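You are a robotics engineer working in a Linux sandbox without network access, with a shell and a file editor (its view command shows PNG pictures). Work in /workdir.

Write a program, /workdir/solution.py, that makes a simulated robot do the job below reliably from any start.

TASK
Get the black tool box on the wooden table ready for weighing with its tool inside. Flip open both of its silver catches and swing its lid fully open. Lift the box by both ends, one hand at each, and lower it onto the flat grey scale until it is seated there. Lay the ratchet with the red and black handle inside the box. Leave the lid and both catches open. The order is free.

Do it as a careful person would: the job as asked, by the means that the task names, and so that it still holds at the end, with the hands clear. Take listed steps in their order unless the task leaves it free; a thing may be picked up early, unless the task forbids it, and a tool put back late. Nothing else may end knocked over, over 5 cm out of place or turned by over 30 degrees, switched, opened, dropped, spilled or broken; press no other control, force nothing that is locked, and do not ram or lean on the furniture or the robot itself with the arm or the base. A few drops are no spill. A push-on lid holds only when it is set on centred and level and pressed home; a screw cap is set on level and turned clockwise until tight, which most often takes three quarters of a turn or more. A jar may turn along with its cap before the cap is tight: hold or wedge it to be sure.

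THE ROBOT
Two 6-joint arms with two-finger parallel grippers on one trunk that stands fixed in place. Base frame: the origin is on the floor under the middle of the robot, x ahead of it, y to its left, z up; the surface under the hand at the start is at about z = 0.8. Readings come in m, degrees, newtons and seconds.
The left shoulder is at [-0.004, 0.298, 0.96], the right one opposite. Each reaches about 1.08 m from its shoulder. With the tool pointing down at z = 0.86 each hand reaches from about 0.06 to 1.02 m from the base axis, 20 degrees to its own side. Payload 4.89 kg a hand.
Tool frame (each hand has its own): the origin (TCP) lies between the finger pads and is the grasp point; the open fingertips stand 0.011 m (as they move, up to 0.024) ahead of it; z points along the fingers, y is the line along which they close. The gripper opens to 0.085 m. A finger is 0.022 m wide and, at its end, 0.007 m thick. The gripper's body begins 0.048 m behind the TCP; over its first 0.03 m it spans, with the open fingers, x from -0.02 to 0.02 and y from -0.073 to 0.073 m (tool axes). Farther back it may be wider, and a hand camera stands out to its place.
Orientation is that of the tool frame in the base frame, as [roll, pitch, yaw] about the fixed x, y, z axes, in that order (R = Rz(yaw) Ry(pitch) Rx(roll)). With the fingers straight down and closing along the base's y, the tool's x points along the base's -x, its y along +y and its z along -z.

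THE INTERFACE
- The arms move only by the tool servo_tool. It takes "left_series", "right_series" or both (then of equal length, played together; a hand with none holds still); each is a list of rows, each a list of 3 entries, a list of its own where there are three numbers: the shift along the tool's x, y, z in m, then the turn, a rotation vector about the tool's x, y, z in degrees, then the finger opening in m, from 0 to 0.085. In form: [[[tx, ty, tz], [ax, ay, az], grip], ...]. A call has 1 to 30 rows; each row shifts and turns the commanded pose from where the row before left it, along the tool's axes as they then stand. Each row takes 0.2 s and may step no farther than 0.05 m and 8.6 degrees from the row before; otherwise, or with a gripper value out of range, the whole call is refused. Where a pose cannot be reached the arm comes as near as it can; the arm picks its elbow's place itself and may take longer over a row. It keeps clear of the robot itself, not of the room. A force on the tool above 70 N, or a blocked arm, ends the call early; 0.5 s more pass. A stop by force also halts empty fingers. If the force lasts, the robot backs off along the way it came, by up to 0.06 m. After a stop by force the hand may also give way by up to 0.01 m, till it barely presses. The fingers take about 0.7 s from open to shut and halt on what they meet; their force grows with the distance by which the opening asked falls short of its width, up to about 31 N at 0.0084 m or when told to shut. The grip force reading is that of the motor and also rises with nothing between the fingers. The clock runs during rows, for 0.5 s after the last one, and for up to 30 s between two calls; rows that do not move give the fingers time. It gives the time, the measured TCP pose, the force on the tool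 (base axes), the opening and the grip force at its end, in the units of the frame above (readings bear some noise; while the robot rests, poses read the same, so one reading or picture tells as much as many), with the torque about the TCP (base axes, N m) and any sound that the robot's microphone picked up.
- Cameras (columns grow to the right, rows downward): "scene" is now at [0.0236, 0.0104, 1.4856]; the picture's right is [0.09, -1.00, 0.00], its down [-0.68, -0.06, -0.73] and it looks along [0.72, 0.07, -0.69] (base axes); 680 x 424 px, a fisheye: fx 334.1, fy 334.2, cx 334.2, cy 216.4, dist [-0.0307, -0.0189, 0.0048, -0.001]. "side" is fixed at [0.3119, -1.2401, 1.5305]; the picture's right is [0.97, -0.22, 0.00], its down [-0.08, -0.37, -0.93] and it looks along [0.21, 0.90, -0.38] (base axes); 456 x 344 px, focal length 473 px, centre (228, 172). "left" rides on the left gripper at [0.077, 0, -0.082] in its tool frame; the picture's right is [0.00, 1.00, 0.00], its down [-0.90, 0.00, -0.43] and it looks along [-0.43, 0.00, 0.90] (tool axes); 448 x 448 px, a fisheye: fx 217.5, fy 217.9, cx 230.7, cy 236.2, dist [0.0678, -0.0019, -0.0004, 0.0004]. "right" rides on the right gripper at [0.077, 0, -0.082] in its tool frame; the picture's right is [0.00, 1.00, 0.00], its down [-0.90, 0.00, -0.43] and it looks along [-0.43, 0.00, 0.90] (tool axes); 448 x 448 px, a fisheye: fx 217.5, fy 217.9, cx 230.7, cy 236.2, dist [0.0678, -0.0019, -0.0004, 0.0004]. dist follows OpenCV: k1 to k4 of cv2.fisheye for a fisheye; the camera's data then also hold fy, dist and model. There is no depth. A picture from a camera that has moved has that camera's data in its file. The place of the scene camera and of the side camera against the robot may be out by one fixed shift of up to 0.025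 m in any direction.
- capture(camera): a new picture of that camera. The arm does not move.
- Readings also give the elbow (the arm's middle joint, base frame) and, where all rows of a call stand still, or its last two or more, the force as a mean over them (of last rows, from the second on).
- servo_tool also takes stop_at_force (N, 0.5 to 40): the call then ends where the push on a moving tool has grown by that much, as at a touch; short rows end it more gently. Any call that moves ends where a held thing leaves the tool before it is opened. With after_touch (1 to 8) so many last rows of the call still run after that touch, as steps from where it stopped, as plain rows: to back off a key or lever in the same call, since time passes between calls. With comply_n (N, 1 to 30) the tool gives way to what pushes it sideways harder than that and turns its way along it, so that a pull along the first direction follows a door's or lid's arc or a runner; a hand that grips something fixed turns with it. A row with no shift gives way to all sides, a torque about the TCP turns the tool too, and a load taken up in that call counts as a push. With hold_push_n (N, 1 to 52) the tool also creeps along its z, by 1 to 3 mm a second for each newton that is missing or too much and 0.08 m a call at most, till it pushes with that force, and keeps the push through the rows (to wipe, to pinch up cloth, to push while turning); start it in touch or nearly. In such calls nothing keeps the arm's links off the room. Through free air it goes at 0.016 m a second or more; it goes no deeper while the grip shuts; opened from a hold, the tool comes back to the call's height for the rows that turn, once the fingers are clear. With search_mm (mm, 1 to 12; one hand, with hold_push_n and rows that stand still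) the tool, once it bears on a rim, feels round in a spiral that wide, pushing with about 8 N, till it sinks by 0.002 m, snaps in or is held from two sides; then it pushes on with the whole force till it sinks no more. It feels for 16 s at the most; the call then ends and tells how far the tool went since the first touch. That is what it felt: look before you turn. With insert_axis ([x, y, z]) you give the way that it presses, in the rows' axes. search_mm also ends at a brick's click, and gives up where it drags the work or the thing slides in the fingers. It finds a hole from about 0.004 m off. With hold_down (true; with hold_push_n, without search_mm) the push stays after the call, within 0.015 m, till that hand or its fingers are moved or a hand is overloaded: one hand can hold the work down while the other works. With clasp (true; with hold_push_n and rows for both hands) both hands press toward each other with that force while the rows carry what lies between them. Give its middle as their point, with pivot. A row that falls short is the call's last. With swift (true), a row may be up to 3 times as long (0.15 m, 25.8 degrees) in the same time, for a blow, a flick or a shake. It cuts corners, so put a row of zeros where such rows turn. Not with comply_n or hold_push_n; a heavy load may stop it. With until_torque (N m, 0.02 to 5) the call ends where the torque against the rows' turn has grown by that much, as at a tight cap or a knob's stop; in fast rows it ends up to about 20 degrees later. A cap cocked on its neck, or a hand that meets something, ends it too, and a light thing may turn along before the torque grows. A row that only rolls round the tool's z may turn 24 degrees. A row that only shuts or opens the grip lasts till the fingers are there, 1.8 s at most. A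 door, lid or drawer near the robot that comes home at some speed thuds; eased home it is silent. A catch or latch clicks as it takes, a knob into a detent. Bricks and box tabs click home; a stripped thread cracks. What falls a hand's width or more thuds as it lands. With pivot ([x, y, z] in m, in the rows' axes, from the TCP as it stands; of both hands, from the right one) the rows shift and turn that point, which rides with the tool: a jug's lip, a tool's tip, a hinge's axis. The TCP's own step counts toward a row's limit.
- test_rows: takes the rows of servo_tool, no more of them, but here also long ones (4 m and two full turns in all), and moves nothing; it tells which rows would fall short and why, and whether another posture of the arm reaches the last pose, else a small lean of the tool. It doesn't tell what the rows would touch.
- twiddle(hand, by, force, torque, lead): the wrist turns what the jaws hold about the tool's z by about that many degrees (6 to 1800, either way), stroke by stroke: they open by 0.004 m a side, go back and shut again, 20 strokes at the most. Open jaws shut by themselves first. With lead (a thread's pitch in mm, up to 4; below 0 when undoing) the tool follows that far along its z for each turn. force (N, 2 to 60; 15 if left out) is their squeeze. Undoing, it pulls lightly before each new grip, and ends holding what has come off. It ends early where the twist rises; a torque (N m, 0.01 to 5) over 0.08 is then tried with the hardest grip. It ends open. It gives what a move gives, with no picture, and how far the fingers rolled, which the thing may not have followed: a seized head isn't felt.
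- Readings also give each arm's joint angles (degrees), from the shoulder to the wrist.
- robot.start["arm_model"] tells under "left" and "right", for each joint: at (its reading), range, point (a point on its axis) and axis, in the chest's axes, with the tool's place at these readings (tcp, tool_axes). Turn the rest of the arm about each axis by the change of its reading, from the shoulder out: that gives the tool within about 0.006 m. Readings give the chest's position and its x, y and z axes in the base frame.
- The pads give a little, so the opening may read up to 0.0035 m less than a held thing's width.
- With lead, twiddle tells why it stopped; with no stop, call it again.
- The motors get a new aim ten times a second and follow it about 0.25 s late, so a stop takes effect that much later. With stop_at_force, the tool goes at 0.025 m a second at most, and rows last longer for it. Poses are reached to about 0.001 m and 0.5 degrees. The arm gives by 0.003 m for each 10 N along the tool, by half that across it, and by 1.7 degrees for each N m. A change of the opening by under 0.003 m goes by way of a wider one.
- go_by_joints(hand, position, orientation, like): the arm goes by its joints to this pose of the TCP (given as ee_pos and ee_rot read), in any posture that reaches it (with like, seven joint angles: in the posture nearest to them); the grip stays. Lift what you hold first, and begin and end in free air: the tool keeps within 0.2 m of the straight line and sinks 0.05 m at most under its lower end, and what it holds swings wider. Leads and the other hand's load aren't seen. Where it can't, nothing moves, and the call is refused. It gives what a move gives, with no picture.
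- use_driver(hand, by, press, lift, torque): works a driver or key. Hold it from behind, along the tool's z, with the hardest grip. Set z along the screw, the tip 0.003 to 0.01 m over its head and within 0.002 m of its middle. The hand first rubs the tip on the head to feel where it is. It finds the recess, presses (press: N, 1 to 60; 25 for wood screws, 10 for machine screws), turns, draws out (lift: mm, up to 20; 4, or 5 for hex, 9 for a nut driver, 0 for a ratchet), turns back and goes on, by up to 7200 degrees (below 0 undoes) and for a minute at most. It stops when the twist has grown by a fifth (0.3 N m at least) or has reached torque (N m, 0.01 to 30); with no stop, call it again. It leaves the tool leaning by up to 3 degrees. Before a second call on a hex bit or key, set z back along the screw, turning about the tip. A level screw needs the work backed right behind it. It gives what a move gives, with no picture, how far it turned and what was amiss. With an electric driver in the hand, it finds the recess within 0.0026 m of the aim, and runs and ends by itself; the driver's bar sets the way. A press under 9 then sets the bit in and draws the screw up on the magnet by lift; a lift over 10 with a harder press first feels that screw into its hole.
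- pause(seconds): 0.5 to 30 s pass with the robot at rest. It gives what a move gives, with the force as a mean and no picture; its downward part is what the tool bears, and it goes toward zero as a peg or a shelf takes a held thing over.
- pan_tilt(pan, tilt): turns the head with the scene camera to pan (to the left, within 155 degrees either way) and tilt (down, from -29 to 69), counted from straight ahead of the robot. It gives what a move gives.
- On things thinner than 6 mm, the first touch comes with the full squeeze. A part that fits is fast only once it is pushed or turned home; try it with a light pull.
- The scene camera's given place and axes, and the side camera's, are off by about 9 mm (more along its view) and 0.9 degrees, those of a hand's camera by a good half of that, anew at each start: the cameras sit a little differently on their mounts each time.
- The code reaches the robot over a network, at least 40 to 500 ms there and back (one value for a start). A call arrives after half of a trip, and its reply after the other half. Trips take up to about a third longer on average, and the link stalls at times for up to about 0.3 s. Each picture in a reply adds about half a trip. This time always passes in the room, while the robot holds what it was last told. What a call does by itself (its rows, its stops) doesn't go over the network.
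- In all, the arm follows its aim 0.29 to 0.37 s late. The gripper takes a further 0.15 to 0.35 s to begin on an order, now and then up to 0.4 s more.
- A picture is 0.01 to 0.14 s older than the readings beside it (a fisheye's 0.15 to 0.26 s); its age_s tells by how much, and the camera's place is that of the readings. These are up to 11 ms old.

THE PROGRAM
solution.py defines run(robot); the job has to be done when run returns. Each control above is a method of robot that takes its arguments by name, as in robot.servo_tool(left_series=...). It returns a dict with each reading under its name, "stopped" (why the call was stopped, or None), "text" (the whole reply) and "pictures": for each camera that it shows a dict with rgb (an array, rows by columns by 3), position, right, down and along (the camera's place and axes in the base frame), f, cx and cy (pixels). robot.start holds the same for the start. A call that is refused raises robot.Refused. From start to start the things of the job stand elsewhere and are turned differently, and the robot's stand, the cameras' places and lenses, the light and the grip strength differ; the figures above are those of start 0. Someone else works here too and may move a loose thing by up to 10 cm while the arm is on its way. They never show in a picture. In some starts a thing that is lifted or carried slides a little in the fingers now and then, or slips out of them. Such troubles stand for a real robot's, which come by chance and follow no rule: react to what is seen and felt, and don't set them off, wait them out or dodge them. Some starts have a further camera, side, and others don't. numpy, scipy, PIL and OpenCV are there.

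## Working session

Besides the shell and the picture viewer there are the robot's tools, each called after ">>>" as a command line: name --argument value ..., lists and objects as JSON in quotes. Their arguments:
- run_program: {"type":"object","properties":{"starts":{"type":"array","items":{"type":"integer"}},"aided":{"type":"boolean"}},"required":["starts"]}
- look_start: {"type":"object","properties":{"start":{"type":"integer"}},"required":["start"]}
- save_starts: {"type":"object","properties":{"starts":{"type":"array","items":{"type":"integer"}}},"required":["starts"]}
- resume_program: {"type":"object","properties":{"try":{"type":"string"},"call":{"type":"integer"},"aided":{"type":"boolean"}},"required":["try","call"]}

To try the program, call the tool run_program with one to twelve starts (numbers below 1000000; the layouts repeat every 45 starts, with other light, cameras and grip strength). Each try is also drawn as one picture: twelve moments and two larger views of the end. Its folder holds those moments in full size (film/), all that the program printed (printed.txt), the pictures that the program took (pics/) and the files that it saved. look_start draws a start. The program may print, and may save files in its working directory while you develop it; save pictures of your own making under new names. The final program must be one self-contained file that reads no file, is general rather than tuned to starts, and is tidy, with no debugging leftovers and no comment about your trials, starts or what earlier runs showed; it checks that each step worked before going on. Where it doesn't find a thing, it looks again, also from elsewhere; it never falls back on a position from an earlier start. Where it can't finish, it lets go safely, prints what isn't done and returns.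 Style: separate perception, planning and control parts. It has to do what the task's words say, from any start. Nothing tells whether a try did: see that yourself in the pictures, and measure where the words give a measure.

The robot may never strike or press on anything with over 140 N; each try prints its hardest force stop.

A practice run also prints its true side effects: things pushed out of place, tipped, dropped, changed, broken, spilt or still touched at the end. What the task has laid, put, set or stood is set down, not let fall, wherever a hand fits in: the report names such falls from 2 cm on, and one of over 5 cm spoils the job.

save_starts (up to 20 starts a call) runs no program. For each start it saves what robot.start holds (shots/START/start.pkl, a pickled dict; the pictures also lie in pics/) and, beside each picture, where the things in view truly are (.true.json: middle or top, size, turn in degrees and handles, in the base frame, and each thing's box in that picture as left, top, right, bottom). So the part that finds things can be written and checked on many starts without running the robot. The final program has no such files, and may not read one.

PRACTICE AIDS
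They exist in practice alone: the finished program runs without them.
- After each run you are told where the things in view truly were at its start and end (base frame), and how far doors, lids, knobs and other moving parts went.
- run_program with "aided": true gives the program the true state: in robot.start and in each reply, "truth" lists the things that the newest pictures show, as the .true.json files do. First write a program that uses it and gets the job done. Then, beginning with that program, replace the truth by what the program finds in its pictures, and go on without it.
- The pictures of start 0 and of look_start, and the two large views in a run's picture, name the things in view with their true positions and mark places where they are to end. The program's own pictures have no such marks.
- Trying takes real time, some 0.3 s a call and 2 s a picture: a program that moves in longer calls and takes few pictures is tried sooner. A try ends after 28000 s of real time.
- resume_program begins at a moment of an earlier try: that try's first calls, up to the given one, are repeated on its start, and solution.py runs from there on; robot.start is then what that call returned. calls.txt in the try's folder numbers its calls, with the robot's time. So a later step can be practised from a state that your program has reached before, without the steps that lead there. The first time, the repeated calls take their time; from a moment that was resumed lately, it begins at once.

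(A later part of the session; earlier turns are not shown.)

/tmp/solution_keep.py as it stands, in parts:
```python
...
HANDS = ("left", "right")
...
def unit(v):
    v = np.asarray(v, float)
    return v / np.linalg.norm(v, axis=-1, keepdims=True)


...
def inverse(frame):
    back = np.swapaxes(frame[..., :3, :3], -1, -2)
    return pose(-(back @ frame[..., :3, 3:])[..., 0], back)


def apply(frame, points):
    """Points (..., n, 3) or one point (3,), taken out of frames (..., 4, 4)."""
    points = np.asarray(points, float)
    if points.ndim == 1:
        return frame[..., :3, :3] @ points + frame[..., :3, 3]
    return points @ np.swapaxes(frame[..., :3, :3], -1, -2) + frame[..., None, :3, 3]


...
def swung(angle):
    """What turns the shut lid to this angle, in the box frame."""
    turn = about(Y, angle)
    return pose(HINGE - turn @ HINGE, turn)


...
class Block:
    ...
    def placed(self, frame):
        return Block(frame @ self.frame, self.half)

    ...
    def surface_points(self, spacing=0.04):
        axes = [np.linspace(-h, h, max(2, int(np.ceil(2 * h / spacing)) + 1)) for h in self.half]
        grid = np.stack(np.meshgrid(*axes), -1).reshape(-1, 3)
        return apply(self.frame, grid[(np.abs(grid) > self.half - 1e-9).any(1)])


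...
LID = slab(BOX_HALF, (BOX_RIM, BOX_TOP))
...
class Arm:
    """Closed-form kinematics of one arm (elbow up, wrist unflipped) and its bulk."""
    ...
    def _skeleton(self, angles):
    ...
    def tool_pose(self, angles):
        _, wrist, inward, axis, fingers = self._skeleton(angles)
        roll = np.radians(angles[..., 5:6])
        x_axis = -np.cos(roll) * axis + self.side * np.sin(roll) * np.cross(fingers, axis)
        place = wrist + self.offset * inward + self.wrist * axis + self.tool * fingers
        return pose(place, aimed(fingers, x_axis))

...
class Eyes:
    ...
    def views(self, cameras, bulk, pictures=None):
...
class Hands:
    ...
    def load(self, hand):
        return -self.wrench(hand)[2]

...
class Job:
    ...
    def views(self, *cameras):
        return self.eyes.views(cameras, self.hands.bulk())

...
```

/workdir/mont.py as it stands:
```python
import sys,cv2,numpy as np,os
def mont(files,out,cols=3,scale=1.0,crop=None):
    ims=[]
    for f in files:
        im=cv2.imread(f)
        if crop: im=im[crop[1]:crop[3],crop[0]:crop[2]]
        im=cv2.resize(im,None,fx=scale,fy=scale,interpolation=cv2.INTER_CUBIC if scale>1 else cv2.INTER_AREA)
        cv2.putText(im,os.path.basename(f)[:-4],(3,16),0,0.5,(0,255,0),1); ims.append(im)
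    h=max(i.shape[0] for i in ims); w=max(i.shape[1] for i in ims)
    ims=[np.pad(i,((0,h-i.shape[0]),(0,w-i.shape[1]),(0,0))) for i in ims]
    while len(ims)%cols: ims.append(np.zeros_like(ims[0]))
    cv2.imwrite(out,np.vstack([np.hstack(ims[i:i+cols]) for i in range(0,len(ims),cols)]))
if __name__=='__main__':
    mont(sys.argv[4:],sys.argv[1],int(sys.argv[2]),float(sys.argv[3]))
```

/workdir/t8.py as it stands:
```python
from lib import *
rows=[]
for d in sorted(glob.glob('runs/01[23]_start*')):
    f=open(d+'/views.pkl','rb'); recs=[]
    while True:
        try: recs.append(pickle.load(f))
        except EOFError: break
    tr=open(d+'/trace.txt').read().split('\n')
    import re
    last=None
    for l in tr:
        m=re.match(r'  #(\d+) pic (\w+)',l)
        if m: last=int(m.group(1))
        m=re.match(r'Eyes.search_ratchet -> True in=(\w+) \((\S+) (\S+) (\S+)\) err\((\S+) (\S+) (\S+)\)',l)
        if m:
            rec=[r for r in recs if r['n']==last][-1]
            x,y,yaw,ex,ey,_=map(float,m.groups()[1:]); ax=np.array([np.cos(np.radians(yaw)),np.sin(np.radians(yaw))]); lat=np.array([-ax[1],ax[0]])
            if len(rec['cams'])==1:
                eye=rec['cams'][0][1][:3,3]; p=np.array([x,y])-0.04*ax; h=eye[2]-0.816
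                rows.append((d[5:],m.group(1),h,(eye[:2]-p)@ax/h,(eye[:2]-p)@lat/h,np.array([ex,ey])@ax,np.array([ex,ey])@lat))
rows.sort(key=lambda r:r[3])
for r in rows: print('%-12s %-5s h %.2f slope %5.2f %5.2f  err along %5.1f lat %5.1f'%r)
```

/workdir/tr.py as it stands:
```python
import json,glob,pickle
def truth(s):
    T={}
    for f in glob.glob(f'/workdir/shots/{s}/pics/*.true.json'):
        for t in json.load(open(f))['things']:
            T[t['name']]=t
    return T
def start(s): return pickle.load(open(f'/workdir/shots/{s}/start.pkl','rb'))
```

```bash
cd /workdir; grep -v Tracker.update runs/013_start41/trace.txt | cut -c1-230 | awk '/Job.carry/{c++} c>=1' | head -70
```

```text
Job.carry
  #17 t62 n26 l [0.923 0.168 1.055] F[ 0.1  0.1 -0.3] M[ 0.01 -0.01  0.03] w0.0852 
  #18 t65 n15 r [ 0.49  -0.03   1.057] F[ 0.1  0.3 -0.1] M[-0.01  0.   -0.02] w0.0851 
  #19 pic scene
  #20 pic left
  #21 pic right
Eyes.follow_box -> True lid 0 (0.7094 0.0698 114.1) err(-0.6 -0.2 0.1) sp0.4
Eyes.search_scale -> True (0.3022 0.1310 38.2) err(0.2 -1.0 -0.8)
Porter.take
  #22 t74 n12 l [0.915 0.168 0.918] F[-0.1  0.  -0.2] M[ 0.04  0.01 -0.02] w0.0852 r [ 0.503 -0.022  0.898] F[ 0.   0.1 -0.2] M[-0.04 -0.02  0.01] w0.0851 
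  #23 t76 n9 l [0.901 0.162 0.918] F[7.9 1.2 0.4] M[0.02 0.03 0.11] w0.0852 r [ 0.514 -0.018  0.9  ] F[-2.6 -1.   0.4] M[ 0.01  0.02 -0.05] w0.0851 
  #24 t78 n6 l [0.901 0.162 0.918] F[23.8  6.1 -1.8] M[ 0.11 -0.09  0.23] w0.0852 r [ 0.514 -0.018  0.9  ] F[-20.   -9.7   3.1] M[-0.04  0.03 -0.05] w0.0857 
  #25 t80 n6 l [0.9   0.163 0.918] F[34.1 11.8 -4.6] M[ 0.15 -0.22  0.38] w0.0852 r [ 0.514 -0.018  0.9  ] F[-32.5 -16.1   4.8] M[-0.02  0.09 -0.01] w0.0857 
  #26 t83 n9 l [0.899 0.165 0.936] F[32.2 14.9 -9.3] M[ 0.19 -0.38  0.12] w0.0852 r [ 0.513 -0.016  0.911] F[-32.2 -14.8 -12.9] M[-0.03  0.39  0.05] w0.0857 
  #27 t85 n10 l [0.899 0.165 0.962] F[33.6 15.4 -9.3] M[ 0.17 -0.36  0.17] w0.0852 r [ 0.513 -0.017  0.938] F[-33.5 -15.  -13.2] M[-0.05  0.4   0.04] w0.0853 
  #28 t88 n12 l [0.82  0.192 0.963] F[29.5 16.6 -9.2] M[ 0.16 -0.37  0.11] w0.0852 r [ 0.451 -0.021  0.939] F[-29.9 -16.4 -12.8] M[-0.06  0.33  0.11] w0.0853 
  #29 pic scene
Eyes.search_scale -> True (0.3023 0.1310 38.2) err(0.3 -1.0 -0.8)
  #30 t92 n12 l [0.742 0.218 0.963] F[31.9 21.8 -9.4] M[ 0.31 -0.38  0.04] w0.0852 r [ 0.391 -0.024  0.938] F[-32.3 -21.9 -12.9] M[-0.12  0.41  0.01] w0.0856 
  #31 pic scene
Eyes.search_scale -> True (0.3023 0.1310 38.1) err(0.3 -1.0 -0.9)
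  #32 t95 n12 l [0.66  0.244 0.965] F[28.  22.6 -9.3] M[ 0.33 -0.3   0.07] w0.0852 r [ 0.331 -0.027  0.939] F[-28.6 -22.8 -13. ] M[-0.17  0.32  0.1 ] w0.0856 
  #33 pic scene
Eyes.search_scale -> True (0.3023 0.1310 38.1) err(0.3 -1.0 -0.9)
  #34 t98 n12 l [0.579 0.266 0.962] F[24.3 23.5 -9.5] M[ 0.35 -0.23  0.11] w0.0852 r [ 0.273 -0.03   0.941] F[-24.8 -23.5 -12.7] M[-0.16  0.27  0.02] w0.0852 
  #35 pic scene
Eyes.search_scale -> True (0.3023 0.1310 38.1) err(0.3 -1.0 -0.9)
  #36 t102 n12 l [0.495 0.291 0.964] F[27.1 30.7 -9.3] M[ 0.42 -0.22  0.12] w0.0852 r [ 0.215 -0.031  0.941] F[-27.6 -30.3 -13.1] M[-0.26  0.3   0.12] w0.0857 
  #37 pic scene
Eyes.search_scale -> True (0.3023 0.1310 38.1) err(0.3 -1.0 -0.9)
  #38 t105 n12 l [0.41  0.314 0.965] F[21.7 29.2 -9.3] M[ 0.43 -0.12  0.16] w0.0852 r [ 0.159 -0.031  0.941] F[-22.1 -29.1 -13.2] M[-0.29  0.24  0.1 ] w0.0851 
  #39 pic scene
Eyes.search_scale -> True (0.3023 0.1310 38.1) err(0.3 -1.0 -0.9)
  #40 t107 n8 l [0.411 0.314 0.947] F[20.7 27.7 -9.4] M[ 0.38 -0.1   0.18] w0.0852 r [ 0.16  -0.031  0.924] F[-21.  -27.7 -13.1] M[-0.26  0.24  0.06] w0.0851 
  #41 t109 n4 l [0.411 0.314 0.945] F[20.9 28.2 -9.4] M[ 0.44 -0.15  0.08] w0.0852 r [ 0.16  -0.031  0.919] F[-20.7 -28.2 -13.3] M[-0.27  0.2   0.02] w0.0851 
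  #42 t110 n4 l [0.411 0.314 0.943] F[21.8 29.7 -8.5] M[ 0.39 -0.16  0.06] w0.0852 r [ 0.16  -0.03   0.917] F[-22.3 -29.1 -10.4] M[-0.32  0.06 -0.01] w0.0858 
  #43 t112 n4 l [0.411 0.314 0.942] F[20.4 28.3 -5.5] M[ 0.39 -0.17  0.02] w0.0852 r [ 0.16  -0.031  0.916] F[-20.3 -27.4  -3.1] M[-0.33 -0.08 -0.03] w0.0858 
  #44 t113 n4 l [0.412 0.313 0.941] F[21.  29.7 -2.6] M[ 0.42 -0.11  0.06] w0.0856 r [ 0.16  -0.031  0.917] F[-19.  -26.9   0.2] M[-0.24 -0.14 -0.02] w0.0858 
  #45 t115 n4 l [0.412 0.313 0.941] F[23.  28.9 -2.1] M[ 0.4  -0.09  0.08] w0.0856 r [ 0.16  -0.031  0.917] F[-18.9 -27.2   0.8] M[-0.22 -0.14 -0.01] w0.0858 
Porter.lower -> [0.023 0.017]
Porter.leave
  #46 t116 n5 l [0.419 0.323 0.939] F[-0.5 -0.1  0.5] M[0.   0.03 0.01] w0.0852 r [ 0.153 -0.04   0.919] F[-0.2  0.9  0.5] M[0.01 0.   0.  ] w0.0853 
  #47 t119 n11 l [0.427 0.331 1.076] F[ 0.1 -0.1  0.2] M[ 0.03  0.01 -0.01] w0.0852 r [ 0.147 -0.049  1.074] F[-0.4 -0.3 -0.1] M[0.03 0.03 0.  ] w0.0853 
  #48 pic scene
  #49 pic left
  #50 pic right
Eyes.follow_box -> True lid 0 (0.2867 0.1406 143.0) err(-2.3 -0.4 0.0) sp0.9
Job.open_box
  #51 t123 n13 r [ 0.297 -0.266  1.264] F[-0.2 -0.4  0.3] M[0.02 0.01 0.02] w0.0853 
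  #52 t129 n24 l [0.446 0.248 1.065] F[0.4 0.4 0.4] M[-0.02  0.02 -0.02] w0.0000 
  #53 t134 n23 l [0.455 0.147 1.05 ] F[-0.2 -0.   0. ] M[0.02 0.02 0.02] w0.0000 
  #54 pic left
Eyes.follow_box -> True lid 0 (0.2869 0.1405 143.1) err(-2.1 -0.5 0.1) sp0.8
Skills.flip_catch left
  #55 t138 n8 l [0.457 0.148 0.978] F[ 0.2 -0.  -0.1] M[0.   0.02 0.  ] w0.0000 
  #56 t142 n17 l [0.49  0.192 0.949] F[-0.8 -0.1  0.7] M[-0.01  0.    0.  ] w0.0000 
  #57 t146 n17 l [0.492 0.193 0.93 ] F[-0.9 -0.9  0.9] M[-0.01  0.03  0.02] w0.0000 ['stopped in row 12 (left hand): the force on the tool changed by as much as was asked; the commanded pose now l']
  #58 t147 n5 l [0.497 0.19  1.048] F[ 0.7  0.  -1. ] M[0.02 0.   0.03] w0.0000 
  #59 t153 n25 l [0.301 0.271 1.259] F[ 0.  0. -0.] M[0.02 0.02 0.02] w0.0852 
  #60 t159 n26 r [ 0.327 -0.025  1.046] F[-0.1  0.3 -0. ] M[0.02 0.   0.  ] w0.0001 
  #61 pic right
Eyes.follow_box -> False lid 0 (0.2869 0.1405 143.1) err(-2.1 -0.5 0.1) sp0.8
SETBACK the tool box has been moved
Job.let_go
Job.survey
  #62 t165 n26 r [ 0.298 -0.269  1.261] F[-0.2 -0.2  0.3] M[ 0.03 -0.02  0.  ] w0.0852 
  #64 pic scene
  #65 pic left
  #66 pic right
Eyes.search_box -> True lid 0 (0.2877 0.1409 143.1) err(-1.3 -0.1 0.1) sp0.8
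```

```bash
cd /workdir; grep -B3 -A1 "SETBACK" runs/013_start41/trace.txt | cut -c1-200; echo ------44; grep -B12 -A1 "SETBACK" runs/013_start44/trace.txt | cut -c1-200;  echo ------37; grep -B8 -A12 "SETBACK" runs/013_start37/trace.txt | cut -c1-200; ls runs/013_start41/pics | head -60
```

```text
  #61 pic right
Tracker.update -> 16 0.36
Eyes.follow_box -> False lid 0 (0.2869 0.1405 143.1) err(-2.1 -0.5 0.1) sp0.8
SETBACK the tool box has been moved
Job.let_go
------44
  #32 t91 n4 l [0.671 0.06  0.913] F[-36.5  14.4  -1.4] M[-0.06  0.06 -1.21] w0.0839 r [ 0.88  -0.012  0.933] F[ 38.2 -12.8  -1.9] M[-0.52 -1.66  0.63] w0.0855 
  #33 t92 n4 l [0.671 0.06  0.913] F[-36.2  13.8  -1.8] M[-0.05  0.02 -1.19] w0.0839 r [ 0.88  -0.012  0.933] F[ 35.8 -13.5  -0.1] M[-0.56 -1.54  0.61] w0.0855 
Porter.lower -> [-0.006  0.   ]
Porter.leave
  #34 t94 n6 l [0.657 0.065 0.917] F[ 0.   0.9 -0.1] M[-0.03 -0.06  0.01] w0.0854 r [ 0.895 -0.009  0.93 ] F[-0.3  1.1 -0.1] M[ 0.01 -0.01  0.02] w0.0853 
  #35 t97 n10 l [0.645 0.068 1.05 ] F[-0.4 -0.1  0.3] M[ 0.04 -0.02 -0.01] w0.0854 r [ 0.908 -0.011  1.054] F[-0.  0. -0.] M[0.01 0.   0.  ] w0.0853 
  #36 pic scene
  #37 pic left
  #38 pic right
Tracker.update -> 218 0.88
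Tracker.update -> 219 0.89
Eyes.follow_box -> True lid 0 (0.8295 0.1518 159.9) err(0.5 -0.2 -0.1) sp1.0
SETBACK the tool box has been moved
Job.let_go
--
  #97 t247 n28 r [ 0.566 -0.266  1.027] F[ 0.1 -0.1 -0.1] M[ 0.02 -0.02  0.03] w0.0479 
  #98 pic right
Eyes.search_ratchet -> True in=False (0.5282 -0.2526 -19.1) err(-6.8 1.4 -1.1)
  #99 t254 n11 r [ 0.561 -0.265  0.878] F[0.2 0.  0. ] M[0.   0.01 0.01] w0.0479 
  #100 pic right
Eyes.search_ratchet -> True in=False (0.5232 -0.2503 -18.0) err(-11.8 3.7 -0.0)
Skills.pick right
  #101 t258 n6 r [ 0.556 -0.261  0.828] F[ 0.2  0.  -0. ] M[-0.02 -0.03  0.  ] w0.0479 
  #102 t260 n1 r [ 0.556 -0.261  0.828] F[ 0.  -0.3  0.1] M[0.07 0.11 0.05] w0.0161 
  #103 t262 n7 r [ 0.557 -0.262  0.842] F[-0.   0.2 -2.3] M[ 0.03 -0.01 -0.01] w0.0161 
  #104 t263 n3 r [ 0.557 -0.262  0.878] F[ 0.8 -0.3 -2.3] M[0.   0.06 0.  ] w0.0161 
  #105 t266 n21 r [ 0.535 -0.27   1.017] F[-0.8 -0.3 -0.1] M[ 0.05 -0.02  0.01] w0.0001 ['heard: thud', 'stopped in row 13 (right hand): the held thing left the tool; the commanded pose is now the mea
SETBACK a move was stopped: stopped in row 13 (right hand): the held thing left the tool; the commanded pose is now the measured one
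Job.let_go
------37
Job.put_ratchet_in
  #64 t175 n21 r [0.491 0.04  1.167] F[-0.3  0.2  0.3] M[ 0.01 -0.01 -0.01] w0.0479 
  #65 t180 n21 r [ 0.306 -0.016  1.028] F[ 0.2  0.3 -0.6] M[0.01 0.02 0.  ] w0.0479 
  #66 pic right
Eyes.search_ratchet -> True in=False (0.3386 -0.0056 -167.3) err(4.6 0.4 0.7)
  #67 t187 n11 r [ 0.302 -0.013  0.877] F[ 0.4 -0.2  0. ] M[-0.01 -0.02  0.01] w0.0479 
  #68 pic right
Eyes.search_ratchet -> False in=False (0.3386 -0.0056 -167.3) err(-48.4 96.4 31.8)
SETBACK the ratchet is not where it was
Job.let_go
  #69 t195 n10 r [ 0.301 -0.013  1.026] F[ 0.2 -0.5  0.1] M[0.03 0.01 0.02] w0.0479 
Job.survey
  #70 t199 n18 r [ 0.348 -0.171  1.174] F[-0.6  0.2 -0.7] M[-0.01  0.   -0.04] w0.0851 
  #71 t203 n17 r [ 0.298 -0.27   1.259] F[-0.4 -0.2 -0.1] M[-0.04 -0.01 -0.01] w0.0851 
  #73 pic scene
  #74 pic left
  #75 pic right
Tracker.update -> 90 0.74
Tracker.update -> 144 0.87
Tracker.update -> 38 0.62
Tracker.update -> 144 0.87
000_left.json
000_left.png
000_right.json
000_right.png
000_scene.json
000_scene.png
000_side.json
000_side.png
004_left.json
004_left.png
007_left.json
007_left.png
012_right.json
012_right.png
016_right.json
016_right.png
020_scene.json
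020_scene.png
021_left.json
021_left.png
022_right.json
022_right.png
026_scene.json
026_scene.png
027_left.json
027_left.png
028_right.json
028_right.png
039_scene.json
039_scene.png
041_scene.json
041_scene.png
043_scene.json
043_scene.png
045_scene.json
045_scene.png
047_scene.json
047_scene.png
049_scene.json
049_scene.png
060_scene.json
060_scene.png
061_left.json
061_left.png
062_right.json
062_right.png
067_left.json
067_left.png
077_right.json
077_right.png
080_scene.json
080_scene.png
081_left.json
081_left.png
082_right.json
082_right.png
085_right.json
085_right.png
094_left.json
094_left.png
```

```bash
cd /workdir; python3 mont.py pics/a.png 3 1 runs/013_start41/pics/067_left.png runs/013_start41/pics/077_right.png runs/013_start41/pics/085_right.png; grep -A14 "SETBACK" runs/013_start41/trace.txt | cut -c1-200; grep -A22 "SETBACK" runs/013_start41/trace.txt | tail -8 | cut -c1-200; python3 t8.py
```

```text
SETBACK the tool box has been moved
Job.let_go
Job.survey
  #62 t165 n26 r [ 0.298 -0.269  1.261] F[-0.2 -0.2  0.3] M[ 0.03 -0.02  0.  ] w0.0852 
  #64 pic scene
  #65 pic left
  #66 pic right
Tracker.update -> 200 0.81
Tracker.update -> 200 0.81
Tracker.update -> 200 0.81
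Tracker.update -> 199 0.81
Eyes.search_box -> True lid 0 (0.2877 0.1409 143.1) err(-1.3 -0.1 0.1) sp0.8
Eyes.search_scale -> True (0.3023 0.1310 38.1) err(0.3 -1.0 -0.9)
Eyes.search_ratchet -> True in=False (0.5546 -0.3094 -102.7) err(-2.4 1.6 -0.8)
plan: open ratchet 0s
Job.open_box
  #67 t175 n26 r [ 0.333 -0.024  1.049] F[ 0.3  0.6 -0.3] M[-0.02  0.   -0.03] w0.0004 
  #68 pic right
Tracker.update -> 21 0.45
Tracker.update -> 16 0.36
Eyes.follow_box -> True lid 0 (0.2878 0.1409 143.1) err(-1.2 -0.1 0.1) sp0.8
Skills.flip_catch right
  #69 t180 n8 r [ 0.328 -0.024  0.977] F[-0.2 -0.2 -0.1] M[ 0.    0.01 -0.01] w0.0004 
012_start43  False h 0.14 slope -0.21 -0.41  err along  -2.3 lat   1.2
012_start39  False h 0.15 slope -0.05 -0.00  err along  -2.0 lat  -1.0
012_start31  False h 0.14 slope -0.04  0.01  err along  -2.7 lat   0.5
013_start36  False h 0.14 slope -0.03  0.00  err along  -3.9 lat   0.8
012_start31  False h 0.15 slope -0.03 -0.00  err along  -3.0 lat   1.7
013_start11  False h 0.30 slope -0.02  0.01  err along  -2.8 lat   0.3
012_start43  False h 0.15 slope -0.02  0.01  err along  -1.4 lat   0.3
013_start25  False h 0.14 slope -0.02 -0.00  err along  -3.5 lat   0.7
013_start37  False h 0.14 slope -0.02 -0.00  err along  -3.5 lat  -0.2
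013_start11  False h 0.14 slope -0.02  0.01  err along  -2.1 lat   2.6
013_start8   True  h 0.29 slope -0.02  0.00  err along  -3.6 lat   0.3
013_start19  False h 0.14 slope -0.02 -0.01  err along  -2.7 lat   0.7
013_start5   True  h 0.30 slope -0.02  0.00  err along  -2.7 lat   0.8
013_start17  False h 0.29 slope -0.02 -0.00  err along  -2.8 lat  -0.1
013_start25  True  h 0.29 slope -0.01 -0.01  err along  -2.8 lat   2.5
012_start23  False h 0.29 slope -0.01  0.01  err along  -2.5 lat   1.3
013_start25  False h 0.29 slope -0.01 -0.00  err along  -4.2 lat   1.0
013_start19  True  h 0.29 slope -0.01  0.01  err along  -4.3 lat  -2.6
013_start37  True  h 0.29 slope -0.01 -0.00  err along  -4.0 lat   2.0
012_start43  False h 0.29 slope -0.01  0.02  err along  -3.4 lat   0.2
013_start37  False h 0.29 slope -0.01  0.01  err along  -4.6 lat   0.6
013_start17  True  h 0.29 slope -0.01 -0.00  err along  -3.4 lat   0.1
012_start43  False h 0.29 slope -0.01  0.00  err along  -2.2 lat   0.6
013_start11  True  h 0.31 slope -0.01  0.00  err along  -2.4 lat   0.3
013_start5   True  h 0.29 slope -0.01 -0.00  err along  -4.3 lat  -1.6
012_start39  False h 0.29 slope -0.01  0.01  err along  -3.7 lat  -0.4
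013_start37  False h 0.29 slope -0.01  0.00  err along  -4.2 lat   0.2
012_start39  True  h 0.29 slope -0.01 -0.01  err along  -2.3 lat  -0.8
012_start31  True  h 0.31 slope -0.01 -0.01  err along  -2.6 lat  -0.2
012_start7   True  h 0.29 slope -0.01  0.00  err along  -3.9 lat  -1.7
012_start0   False h 0.29 slope -0.00 -0.00  err along  -1.8 lat  -0.7
013_start5   True  h 0.15 slope -0.00 -0.00  err along  -3.5 lat   1.7
012_start7   False h 0.14 slope -0.00 -0.01  err along  -4.0 lat   0.2
012_start0   True  h 0.31 slope -0.00 -0.01  err along  -3.0 lat   1.2
013_start17  False h 0.14 slope -0.00 -0.00  err along  -4.1 lat   1.2
012_start23  False h 0.14 slope  0.00 -0.01  err along  -2.0 lat   1.5
012_start7   False h 0.29 slope  0.00  0.01  err along  -3.5 lat  -0.1
013_start19  False h 0.29 slope  0.00 -0.01  err along  -2.7 lat   0.7
012_start43  True  h 0.31 slope  0.00 -0.01  err along  -3.9 lat   0.3
013_start36  True  h 0.29 slope  0.00 -0.00  err along  -3.9 lat   0.4
013_start8   False h 0.14 slope  0.00  0.02  err along  -4.9 lat   0.2
012_start31  False h 0.29 slope  0.01 -0.01  err along  -5.1 lat  -0.3
012_start0   False h 0.14 slope  0.01 -0.01  err along  -3.4 lat   0.6
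013_start36  False h 0.29 slope  0.01  0.00  err along  -4.5 lat   1.9
012_start31  False h 0.29 slope  0.01 -0.01  err along  -3.8 lat   0.6
013_start8   False h 0.29 slope  0.01 -0.01  err along  -3.1 lat   0.2
013_start17  True  h 0.29 slope  0.10  0.59  err along  -4.1 lat   0.5
013_start8   True  h 0.31 slope  0.12  0.27  err along  -3.3 lat   0.7
012_start0   True  h 0.33 slope  0.24 -0.25  err along  -7.0 lat   0.8
013_start8   True  h 0.30 slope  0.34  0.46  err along  -5.4 lat   2.9
013_start41  True  h 0.31 slope  0.46 -0.04  err along  -7.1 lat   1.1
012_start21  True  h 0.31 slope  0.47 -0.03  err along  -7.5 lat   0.3
013_start44  True  h 0.31 slope  0.49 -0.01  err along  -6.9 lat   2.1
012_start23  True  h 0.29 slope  0.50 -0.01  err along  -6.2 lat   0.8
012_start40  True  h 0.29 slope  0.50  0.02  err along  -7.2 lat  -1.3
013_start1   True  h 0.29 slope  0.51 -0.01  err along  -5.0 lat   0.4
013_start1   False h 0.29 slope  0.51 -0.00  err along  -6.0 lat   0.6
012_start23  False h 0.29 slope  0.51 -0.00  err along  -6.3 lat   1.3
012_start21  False h 0.29 slope  0.53 -0.01  err along  -6.9 lat   0.9
012_start40  False h 0.29 slope  0.53 -0.01  err along  -7.9 lat   2.1
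013_start41  False h 0.29 slope  0.53 -0.01  err along  -6.3 lat  -0.4
013_start44  False h 0.29 slope  0.54  0.01  err along  -6.9 lat  -0.9
013_start44  False h 0.29 slope  0.54  0.01  err along  -5.7 lat  -0.3
013_start36  True  h 0.35 slope  0.57 -0.16  err along  -6.8 lat   1.3
013_start5   False h 0.27 slope  0.67  0.01  err along  -5.6 lat  -0.6
012_start40  False h 0.15 slope  1.07  0.02  err along -15.3 lat   1.2
013_start41  False h 0.14 slope  1.09 -0.02  err along -12.6 lat   0.2
013_start44  False h 0.14 slope  1.09 -0.02  err along -12.4 lat  -0.1
012_start21  False h 0.15 slope  1.10  0.02  err along -14.4 lat   0.3
013_start1   False h 0.14 slope  1.11  0.01  err along -11.8 lat   0.4
013_start44  False h 0.14 slope  1.11 -0.01  err along -11.9 lat   0.2
012_start23  False h 0.14 slope  1.13  0.03  err along -13.6 lat  -0.5
013_start5   False h 0.12 slope  1.48  0.01  err along -13.8 lat  -1.3
```

View /workdir/pics/a.png

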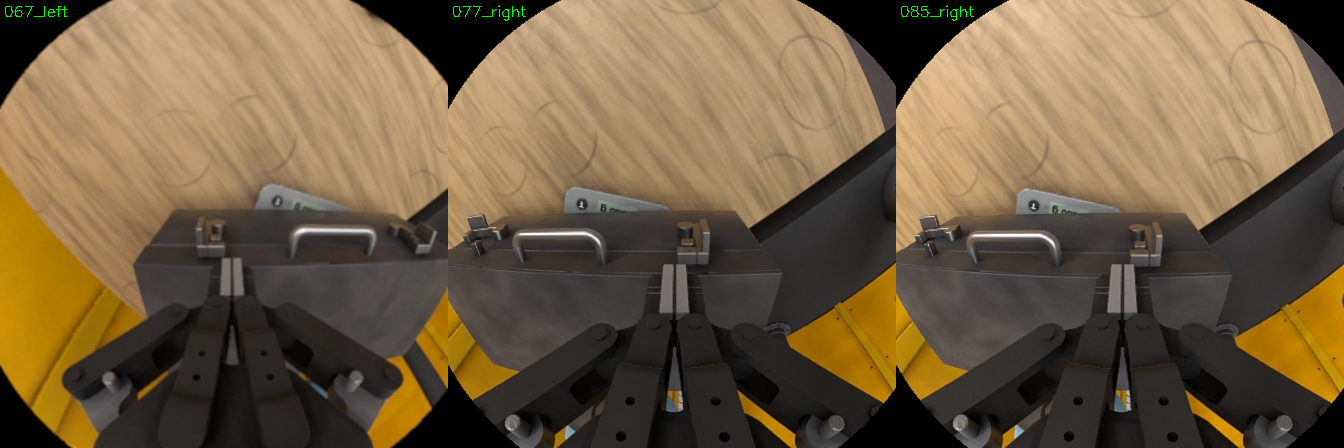

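```bash
cd /workdir; ls runs/014_start5 runs/014_start5/pics; cat runs/014_start5/printed.txt | cut -c1-260; tail -40 solution.py
```

```text
runs/014_start5:
calls.txt
film
film.png
pics
printed.txt
solution.py

runs/014_start5/pics:
060_right.json
060_right.png
090_scene.json
090_scene.png
091_left.json
091_left.png
092_right.json
092_right.png
clock: 152.8
left_ee_pos: [0.9224, -0.0888, 1.0275]
left_ee_rot: [-159.8, -50.1, -103.0]
left_contact_force: [0.4, -0.1, -0.8]
left_mean force: [-0.16, -0.21, 0.05]
left_wrist_torque: [0.0, 0.01, 0.01]
left_width: 0.0453
left_gripper_force: 0.1
left_joint angles: [12.6, 67.0, 0.0, 23.4, 119.9, 43.7, 111.9]
left_elbow: [0.442, 0.3287, 1.1257]
right_ee_pos: [0.5375, -0.0056, 1.0261]
right_ee_rot: [170.1, -9.9, 77.2]
right_contact_force: [0.6, -0.3, -0.6]
right_mean force: [-0.26, -0.06, 0.25]
right_wrist_torque: [-0.03, 0.02, 0.02]
right_width: 0.0453
right_gripper_force: 0.1
right_joint angles: [28.4, 12.8, 0.0, 97.7, 124.5, 89.2, 132.2]
right_elbow: [0.1419, -0.3682, 1.3743]
chest position: [0.0001, 0.0001, 0.96]
chest axes: [[1.0, 0.0, 0.0], [0.0, 1.0, 0.0], [0.0, 0.0, 1.0]]
head pan, tilt: [-0.5, 49.3]
[0.5374, -0.0057, 1.0218] [170.1, -9.9, 77.2] [28.4, 13.1, 0.0, 98.1, 125.2, 89.2, 132.2] [0.1414, -0.3634, 1.3746] []
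[0.5376, -0.0057, 1.0168] [170.1, -9.9, 77.2] [28.4, 13.3, 0.0, 98.6, 125.9, 89.2, 132.2] [0.1424, -0.3652, 1.3734] []
[0.5378, -0.0058, 1.0118] [170.0, -9.9, 77.2] [28.4, 13.6, 0.0, 99.0, 126.6, 89.2, 132.2] [0.1438, -0.3661, 1.3699] []
[0.5371, -0.0056, 1.0066] [170.1, -9.9, 77.2] [28.4, 13.8, 0.0, 99.6, 127.3, 89.2, 132.2] [0.146, -0.364, 1.3733] []
[0.5373, -0.0058, 1.0013] [170.1, -9.9, 77.2] [28.4, 14.1, 0.0, 100.0, 128.1, 89.2, 132.2] [0.1491, -0.3631, 1.3719] []
[0.537, -0.0057, 0.9967] [170.1, -9.9, 77.2] [28.4, 14.4, 0.0, 100.5, 128.8, 89.2, 132.2] [0.1489, -0.3636, 1.3719] []
[0.537, -0.0057, 0.9913] [170.1, -9.9, 77.2] [28.4, 14.7, 0.0, 100.9, 129.5, 89.2, 132.2] [0.1513, -0.3627, 1.3707] []
[0.5371, -0.0059, 0.9865] [170.0, -9.9, 77.2] [28.4, 15.0, 0.0, 101.3, 130.3, 89.2, 132.2] [0.1536, -0.3633, 1.372] []
[0.537, -0.0058, 0.9813] [170.1, -9.9, 77.2] [28.4, 15.3, 0.0, 101.7, 131.0, 89.2, 132.2] [0.1544, -0.3616, 1.3675] []
[0.537, -0.0058, 0.9767] [170.1, -9.9, 77.2] [28.4, 15.6, 0.0, 102.1, 131.7, 89.2, 132.2] [0.1551, -0.3609, 1.3723] []
[0.537, -0.0057, 0.9717] [170.1, -9.9, 77.2] [28.4, 15.9, 0.0, 102.5, 132.4, 89.2, 132.2] [0.1569, -0.3581, 1.3684] []
[0.5371, -0.0059, 0.9666] [170.1, -9.9, 77.2] [28.4, 16.2, 0.0, 102.9, 133.1, 89.2, 132.2] [0.1586, -0.3564, 1.3698] []
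[0.537, -0.0058, 0.9614] [170.0, -9.9, 77.2] [28.4, 16.6, 0.0, 103.3, 133.8, 89.2, 132.2] [0.1635, -0.3561, 1.3657] []
[0.5371, -0.0057, 0.9565] [170.1, -9.9, 77.2] [28.4, 16.9, 0.0, 103.7, 134.6, 89.2, 132.2] [0.165, -0.3564, 1.3642] []
[0.537, -0.0058, 0.9515] [170.1, -9.9, 77.2] [28.4, 17.3, 0.0, 104.0, 135.3, 89.2, 132.2] [0.1703, -0.3536, 1.3653] []
[0.5372, -0.006, 0.9461] [170.1, -9.9, 77.2] [28.4, 17.7, 0.0, 104.4, 136.0, 89.2, 132.2] [0.171, -0.3545, 1.3649] []
[0.5374, -0.0057, 0.9412] [170.1, -9.9, 77.2] [28.4, 18.0, 0.0, 104.7, 136.7, 89.2, 132.2] [0.1748, -0.3522, 1.3633] []
[0.5372, -0.0058, 0.9364] [170.0, -9.9, 77.2] [28.4, 18.4, 0.0, 105.1, 137.5, 89.2, 132.2] [0.1743, -0.3472, 1.3646] []
[0.5374, -0.0058, 0.9312] [170.1, -9.9, 77.2] [28.4, 18.8, 0.0, 105.4, 138.2, 89.2, 132.2] [0.1782, -0.3491, 1.3634] []
[0.5372, -0.0059, 0.9268] [170.0, -9.9, 77.2] [28.4, 19.2, 0.0, 105.7, 138.9, 89.2, 132.2] [0.181, -0.3474, 1.3603] ['the right forearm leant on something, up to 6 N']
[0.5377, -0.0058, 0.9229] [169.9, -10.0, 77.2] [28.4, 19.5, 0.0, 105.9, 139.6, 89.2, 132.2] [0.1843, -0.3462, 1.3632] ['the right forearm leant on something, up to 12 N']
[0.5378, -0.006, 0.9163] [170.0, -9.9, 77.2] [28.4, 20.1, 0.0, 106.2, 140.3, 89.2, 132.1] [0.1848, -0.3456, 1.3606] ['the right forearm leant on something, up to 16 N']
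[0.5376, -0.0061, 0.911] [170.0, -9.9, 77.2] [28.4, 20.5, 0.0, 106.6, 141.1, 89.2, 132.1] [0.1857, -0.3432, 1.36] ['the right forearm leant on something, up to 5 N']
[0.5376, -0.0062, 0.9057] [170.1, -9.9, 77.2] [28.4, 20.9, 0.0, 106.9, 141.8, 89.2, 132.1] [0.1912, -0.342, 1.3556] []

    def tool_pose(self, angles):
        _, wrist, inward, axis, fingers = self._skeleton(angles)
        roll = np.radians(angles[..., 5:6])
        x_axis = -np.cos(roll) * axis + self.side * np.sin(roll) * np.cross(fingers, axis)
        place = wrist + self.offset * inward + self.wrist * axis + self.tool * fingers
        return pose(place, aimed(fingers, x_axis))

    def spheres(self, tool, opening, angles=None):
        """Centres (..., n, 3), radii and wanted room of spheres that fill the arm."""
        if angles is None:
            angles = self.joints(tool)[0]
        elbow, wrist, inward, axis, fingers = self._skeleton(angles)
        root = self.shoulder + 0 * elbow
        corner = wrist + self.offset * inward
        links = [root - 0.1 * Z, root, root + 0.15 * inward]
        links += [root + 0.138 * inward + s * (elbow - root) for s in (0.2, 0.4, 0.6, 0.8)]
        links += [elbow + s * inward for s in (0.15, 0.08, 0.01)]
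        links += [elbow + 0.007 * inward + s * (wrist - elbow) for s in (0.2, 0.38, 0.55, 0.7, 0.85)]
        links += [wrist - 0.018 * inward, wrist + 0.055 * inward, corner - 0.015 * axis,
                  corner + 0.05 * axis, corner + self.wrist * axis - 0.02 * fingers,
                  corner + self.wrist * axis + 0.02 * fingers]
        hand = hand_spheres(opening)
        centres = np.concatenate([np.stack(links, -2), apply(tool, hand[:, :3])], -2)
        room = np.concatenate([np.full(len(links), self.LINK_ROOM), hand[:, 4]])
        return centres, np.concatenate([self.LINK_RADII, hand[:, 3]]), room


def tool_of(reading, hand):
    turn = Rotation.from_euler("xyz", reading[hand + "_ee_rot"], degrees=True)
    return pose(reading[hand + "_ee_pos"], turn.as_matrix())
def run(robot):
    r = robot.pause(seconds=0.5)
    print(r['text'])
    for k in range(26):
        t = tool_of(r, 'right'); d = t[:3, :3].T @ np.array([0, 0, -0.005 if k > 1 else -0.005 - 0.0])
        r = robot.servo_tool(right_series=[[d.tolist(), [0, 0, 0], 0.045]] + [[[0, 0, 0], [0, 0, 0], 0.045]] * 2)
        print(r['right_ee_pos'], r['right_ee_rot'], r['right_joint angles'], r['right_elbow'], [l for l in r['text'].split('\n') if 'leant' in l or 'stopped' in l])
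        if r['right_ee_pos'][2] < 0.908: break
    for c in ('scene', 'left', 'right'): robot.capture(camera=c)
```

```bash
cd /workdir; cat > t9.py <<'E'
from lib import *
r=start(5); arms={h:Arm(h,r) for h in HANDS}; A=arms['right']
f=open('runs/013_start5/views.pkl','rb'); recs=[]
while True:
    try: recs.append(pickle.load(f))
    except EOFError: break
print([x['n'] for x in recs])
rec=[x for x in recs if x['n']<=60][-1]; w=rec['world']; print(w['box'],w['lid'], rec['truth']['tool box'])
print(A.upper,A.fore,A.offset,A.wrist,A.tool)
for q in ([28.4,18.8,105.4,138.2,89.2,132.2],[28.4,19.2,105.7,138.9,89.2,132.2],[28.4,20.1,106.2,140.3,89.2,132.1],[28.4,20.9,106.9,141.8,89.2,132.1]):
    q=np.array(q); elbow,wrist,inward,axis,fingers=A._skeleton(q); fore=unit(wrist-elbow); third=np.cross(fore,inward)
    pts=LID.placed(w['box']@swung(105)).surface_points(0.004)
    loc=(pts-wrist)@np.column_stack([fore,inward,third]); d=np.linalg.norm(loc,axis=1); i=d.argmin()
    print(A.tool_pose(q)[:3,3],'nearest',d[i],loc[i],'lidlocal',apply(inverse(w['box']@swung(105)),pts[i]),'third',third,'elbow',elbow)
    rad=np.hypot(loc[:,1],loc[:,2]); m=(loc[:,0]<0); j=np.flatnonzero(m)[rad[m].argmin()]; print('   to forearm axis',rad[j],loc[j])
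E
python3 t9.py; python3 mont.py pics/a.png 2 1.5 runs/014_start5/pics/090_scene.png runs/014_start5/pics/091_left.png
```

```text
[0, 3, 6, 9, 12, 17, 19, 25, 31, 40, 45, 67, 70, 72, 80, 92, 94, 96, 105, 111, 116, 143, 148, 155, 157, 159, 161, 174, 180]
[[-0.2233  0.9748  0.      0.7402]
 [-0.9748 -0.2233  0.     -0.0068]
 [ 0.      0.      1.      0.8   ]
 [ 0.      0.      0.      1.    ]] 105.0 {'name': 'tool box', 'centre': [0.74, -0.007, 0.86], 'size': [0.2, 0.4, 0.12], 'yaw': -103.0, 'tilt': 0, 'foot_top_z': [0.8, 0.92]}
0.42500263119573173 0.39198512557523846 0.1339931383546856 0.09998628000000001 0.2421100090795297
[ 0.5373 -0.0057  0.9313] nearest 0.07066539191543977 [0.0659 0.0255 0.0003] lidlocal [-0.1   -0.2    0.163] third [0.4944 0.2673 0.8271] elbow [ 0.1806 -0.3548  1.3623]Traceback (most recent call last):
  File "/workdir/t9.py", line 15, in <module>
    rad=np.hypot(loc[:,1],loc[:,2]); m=(loc[:,0]<0); j=np.flatnonzero(m)[rad[m].argmin()]; print('   to forearm axis',rad[j],loc[j])
                                                                         ~~~~~~~~~~~~~^^
ValueError: attempt to get argmin of an empty sequence
```

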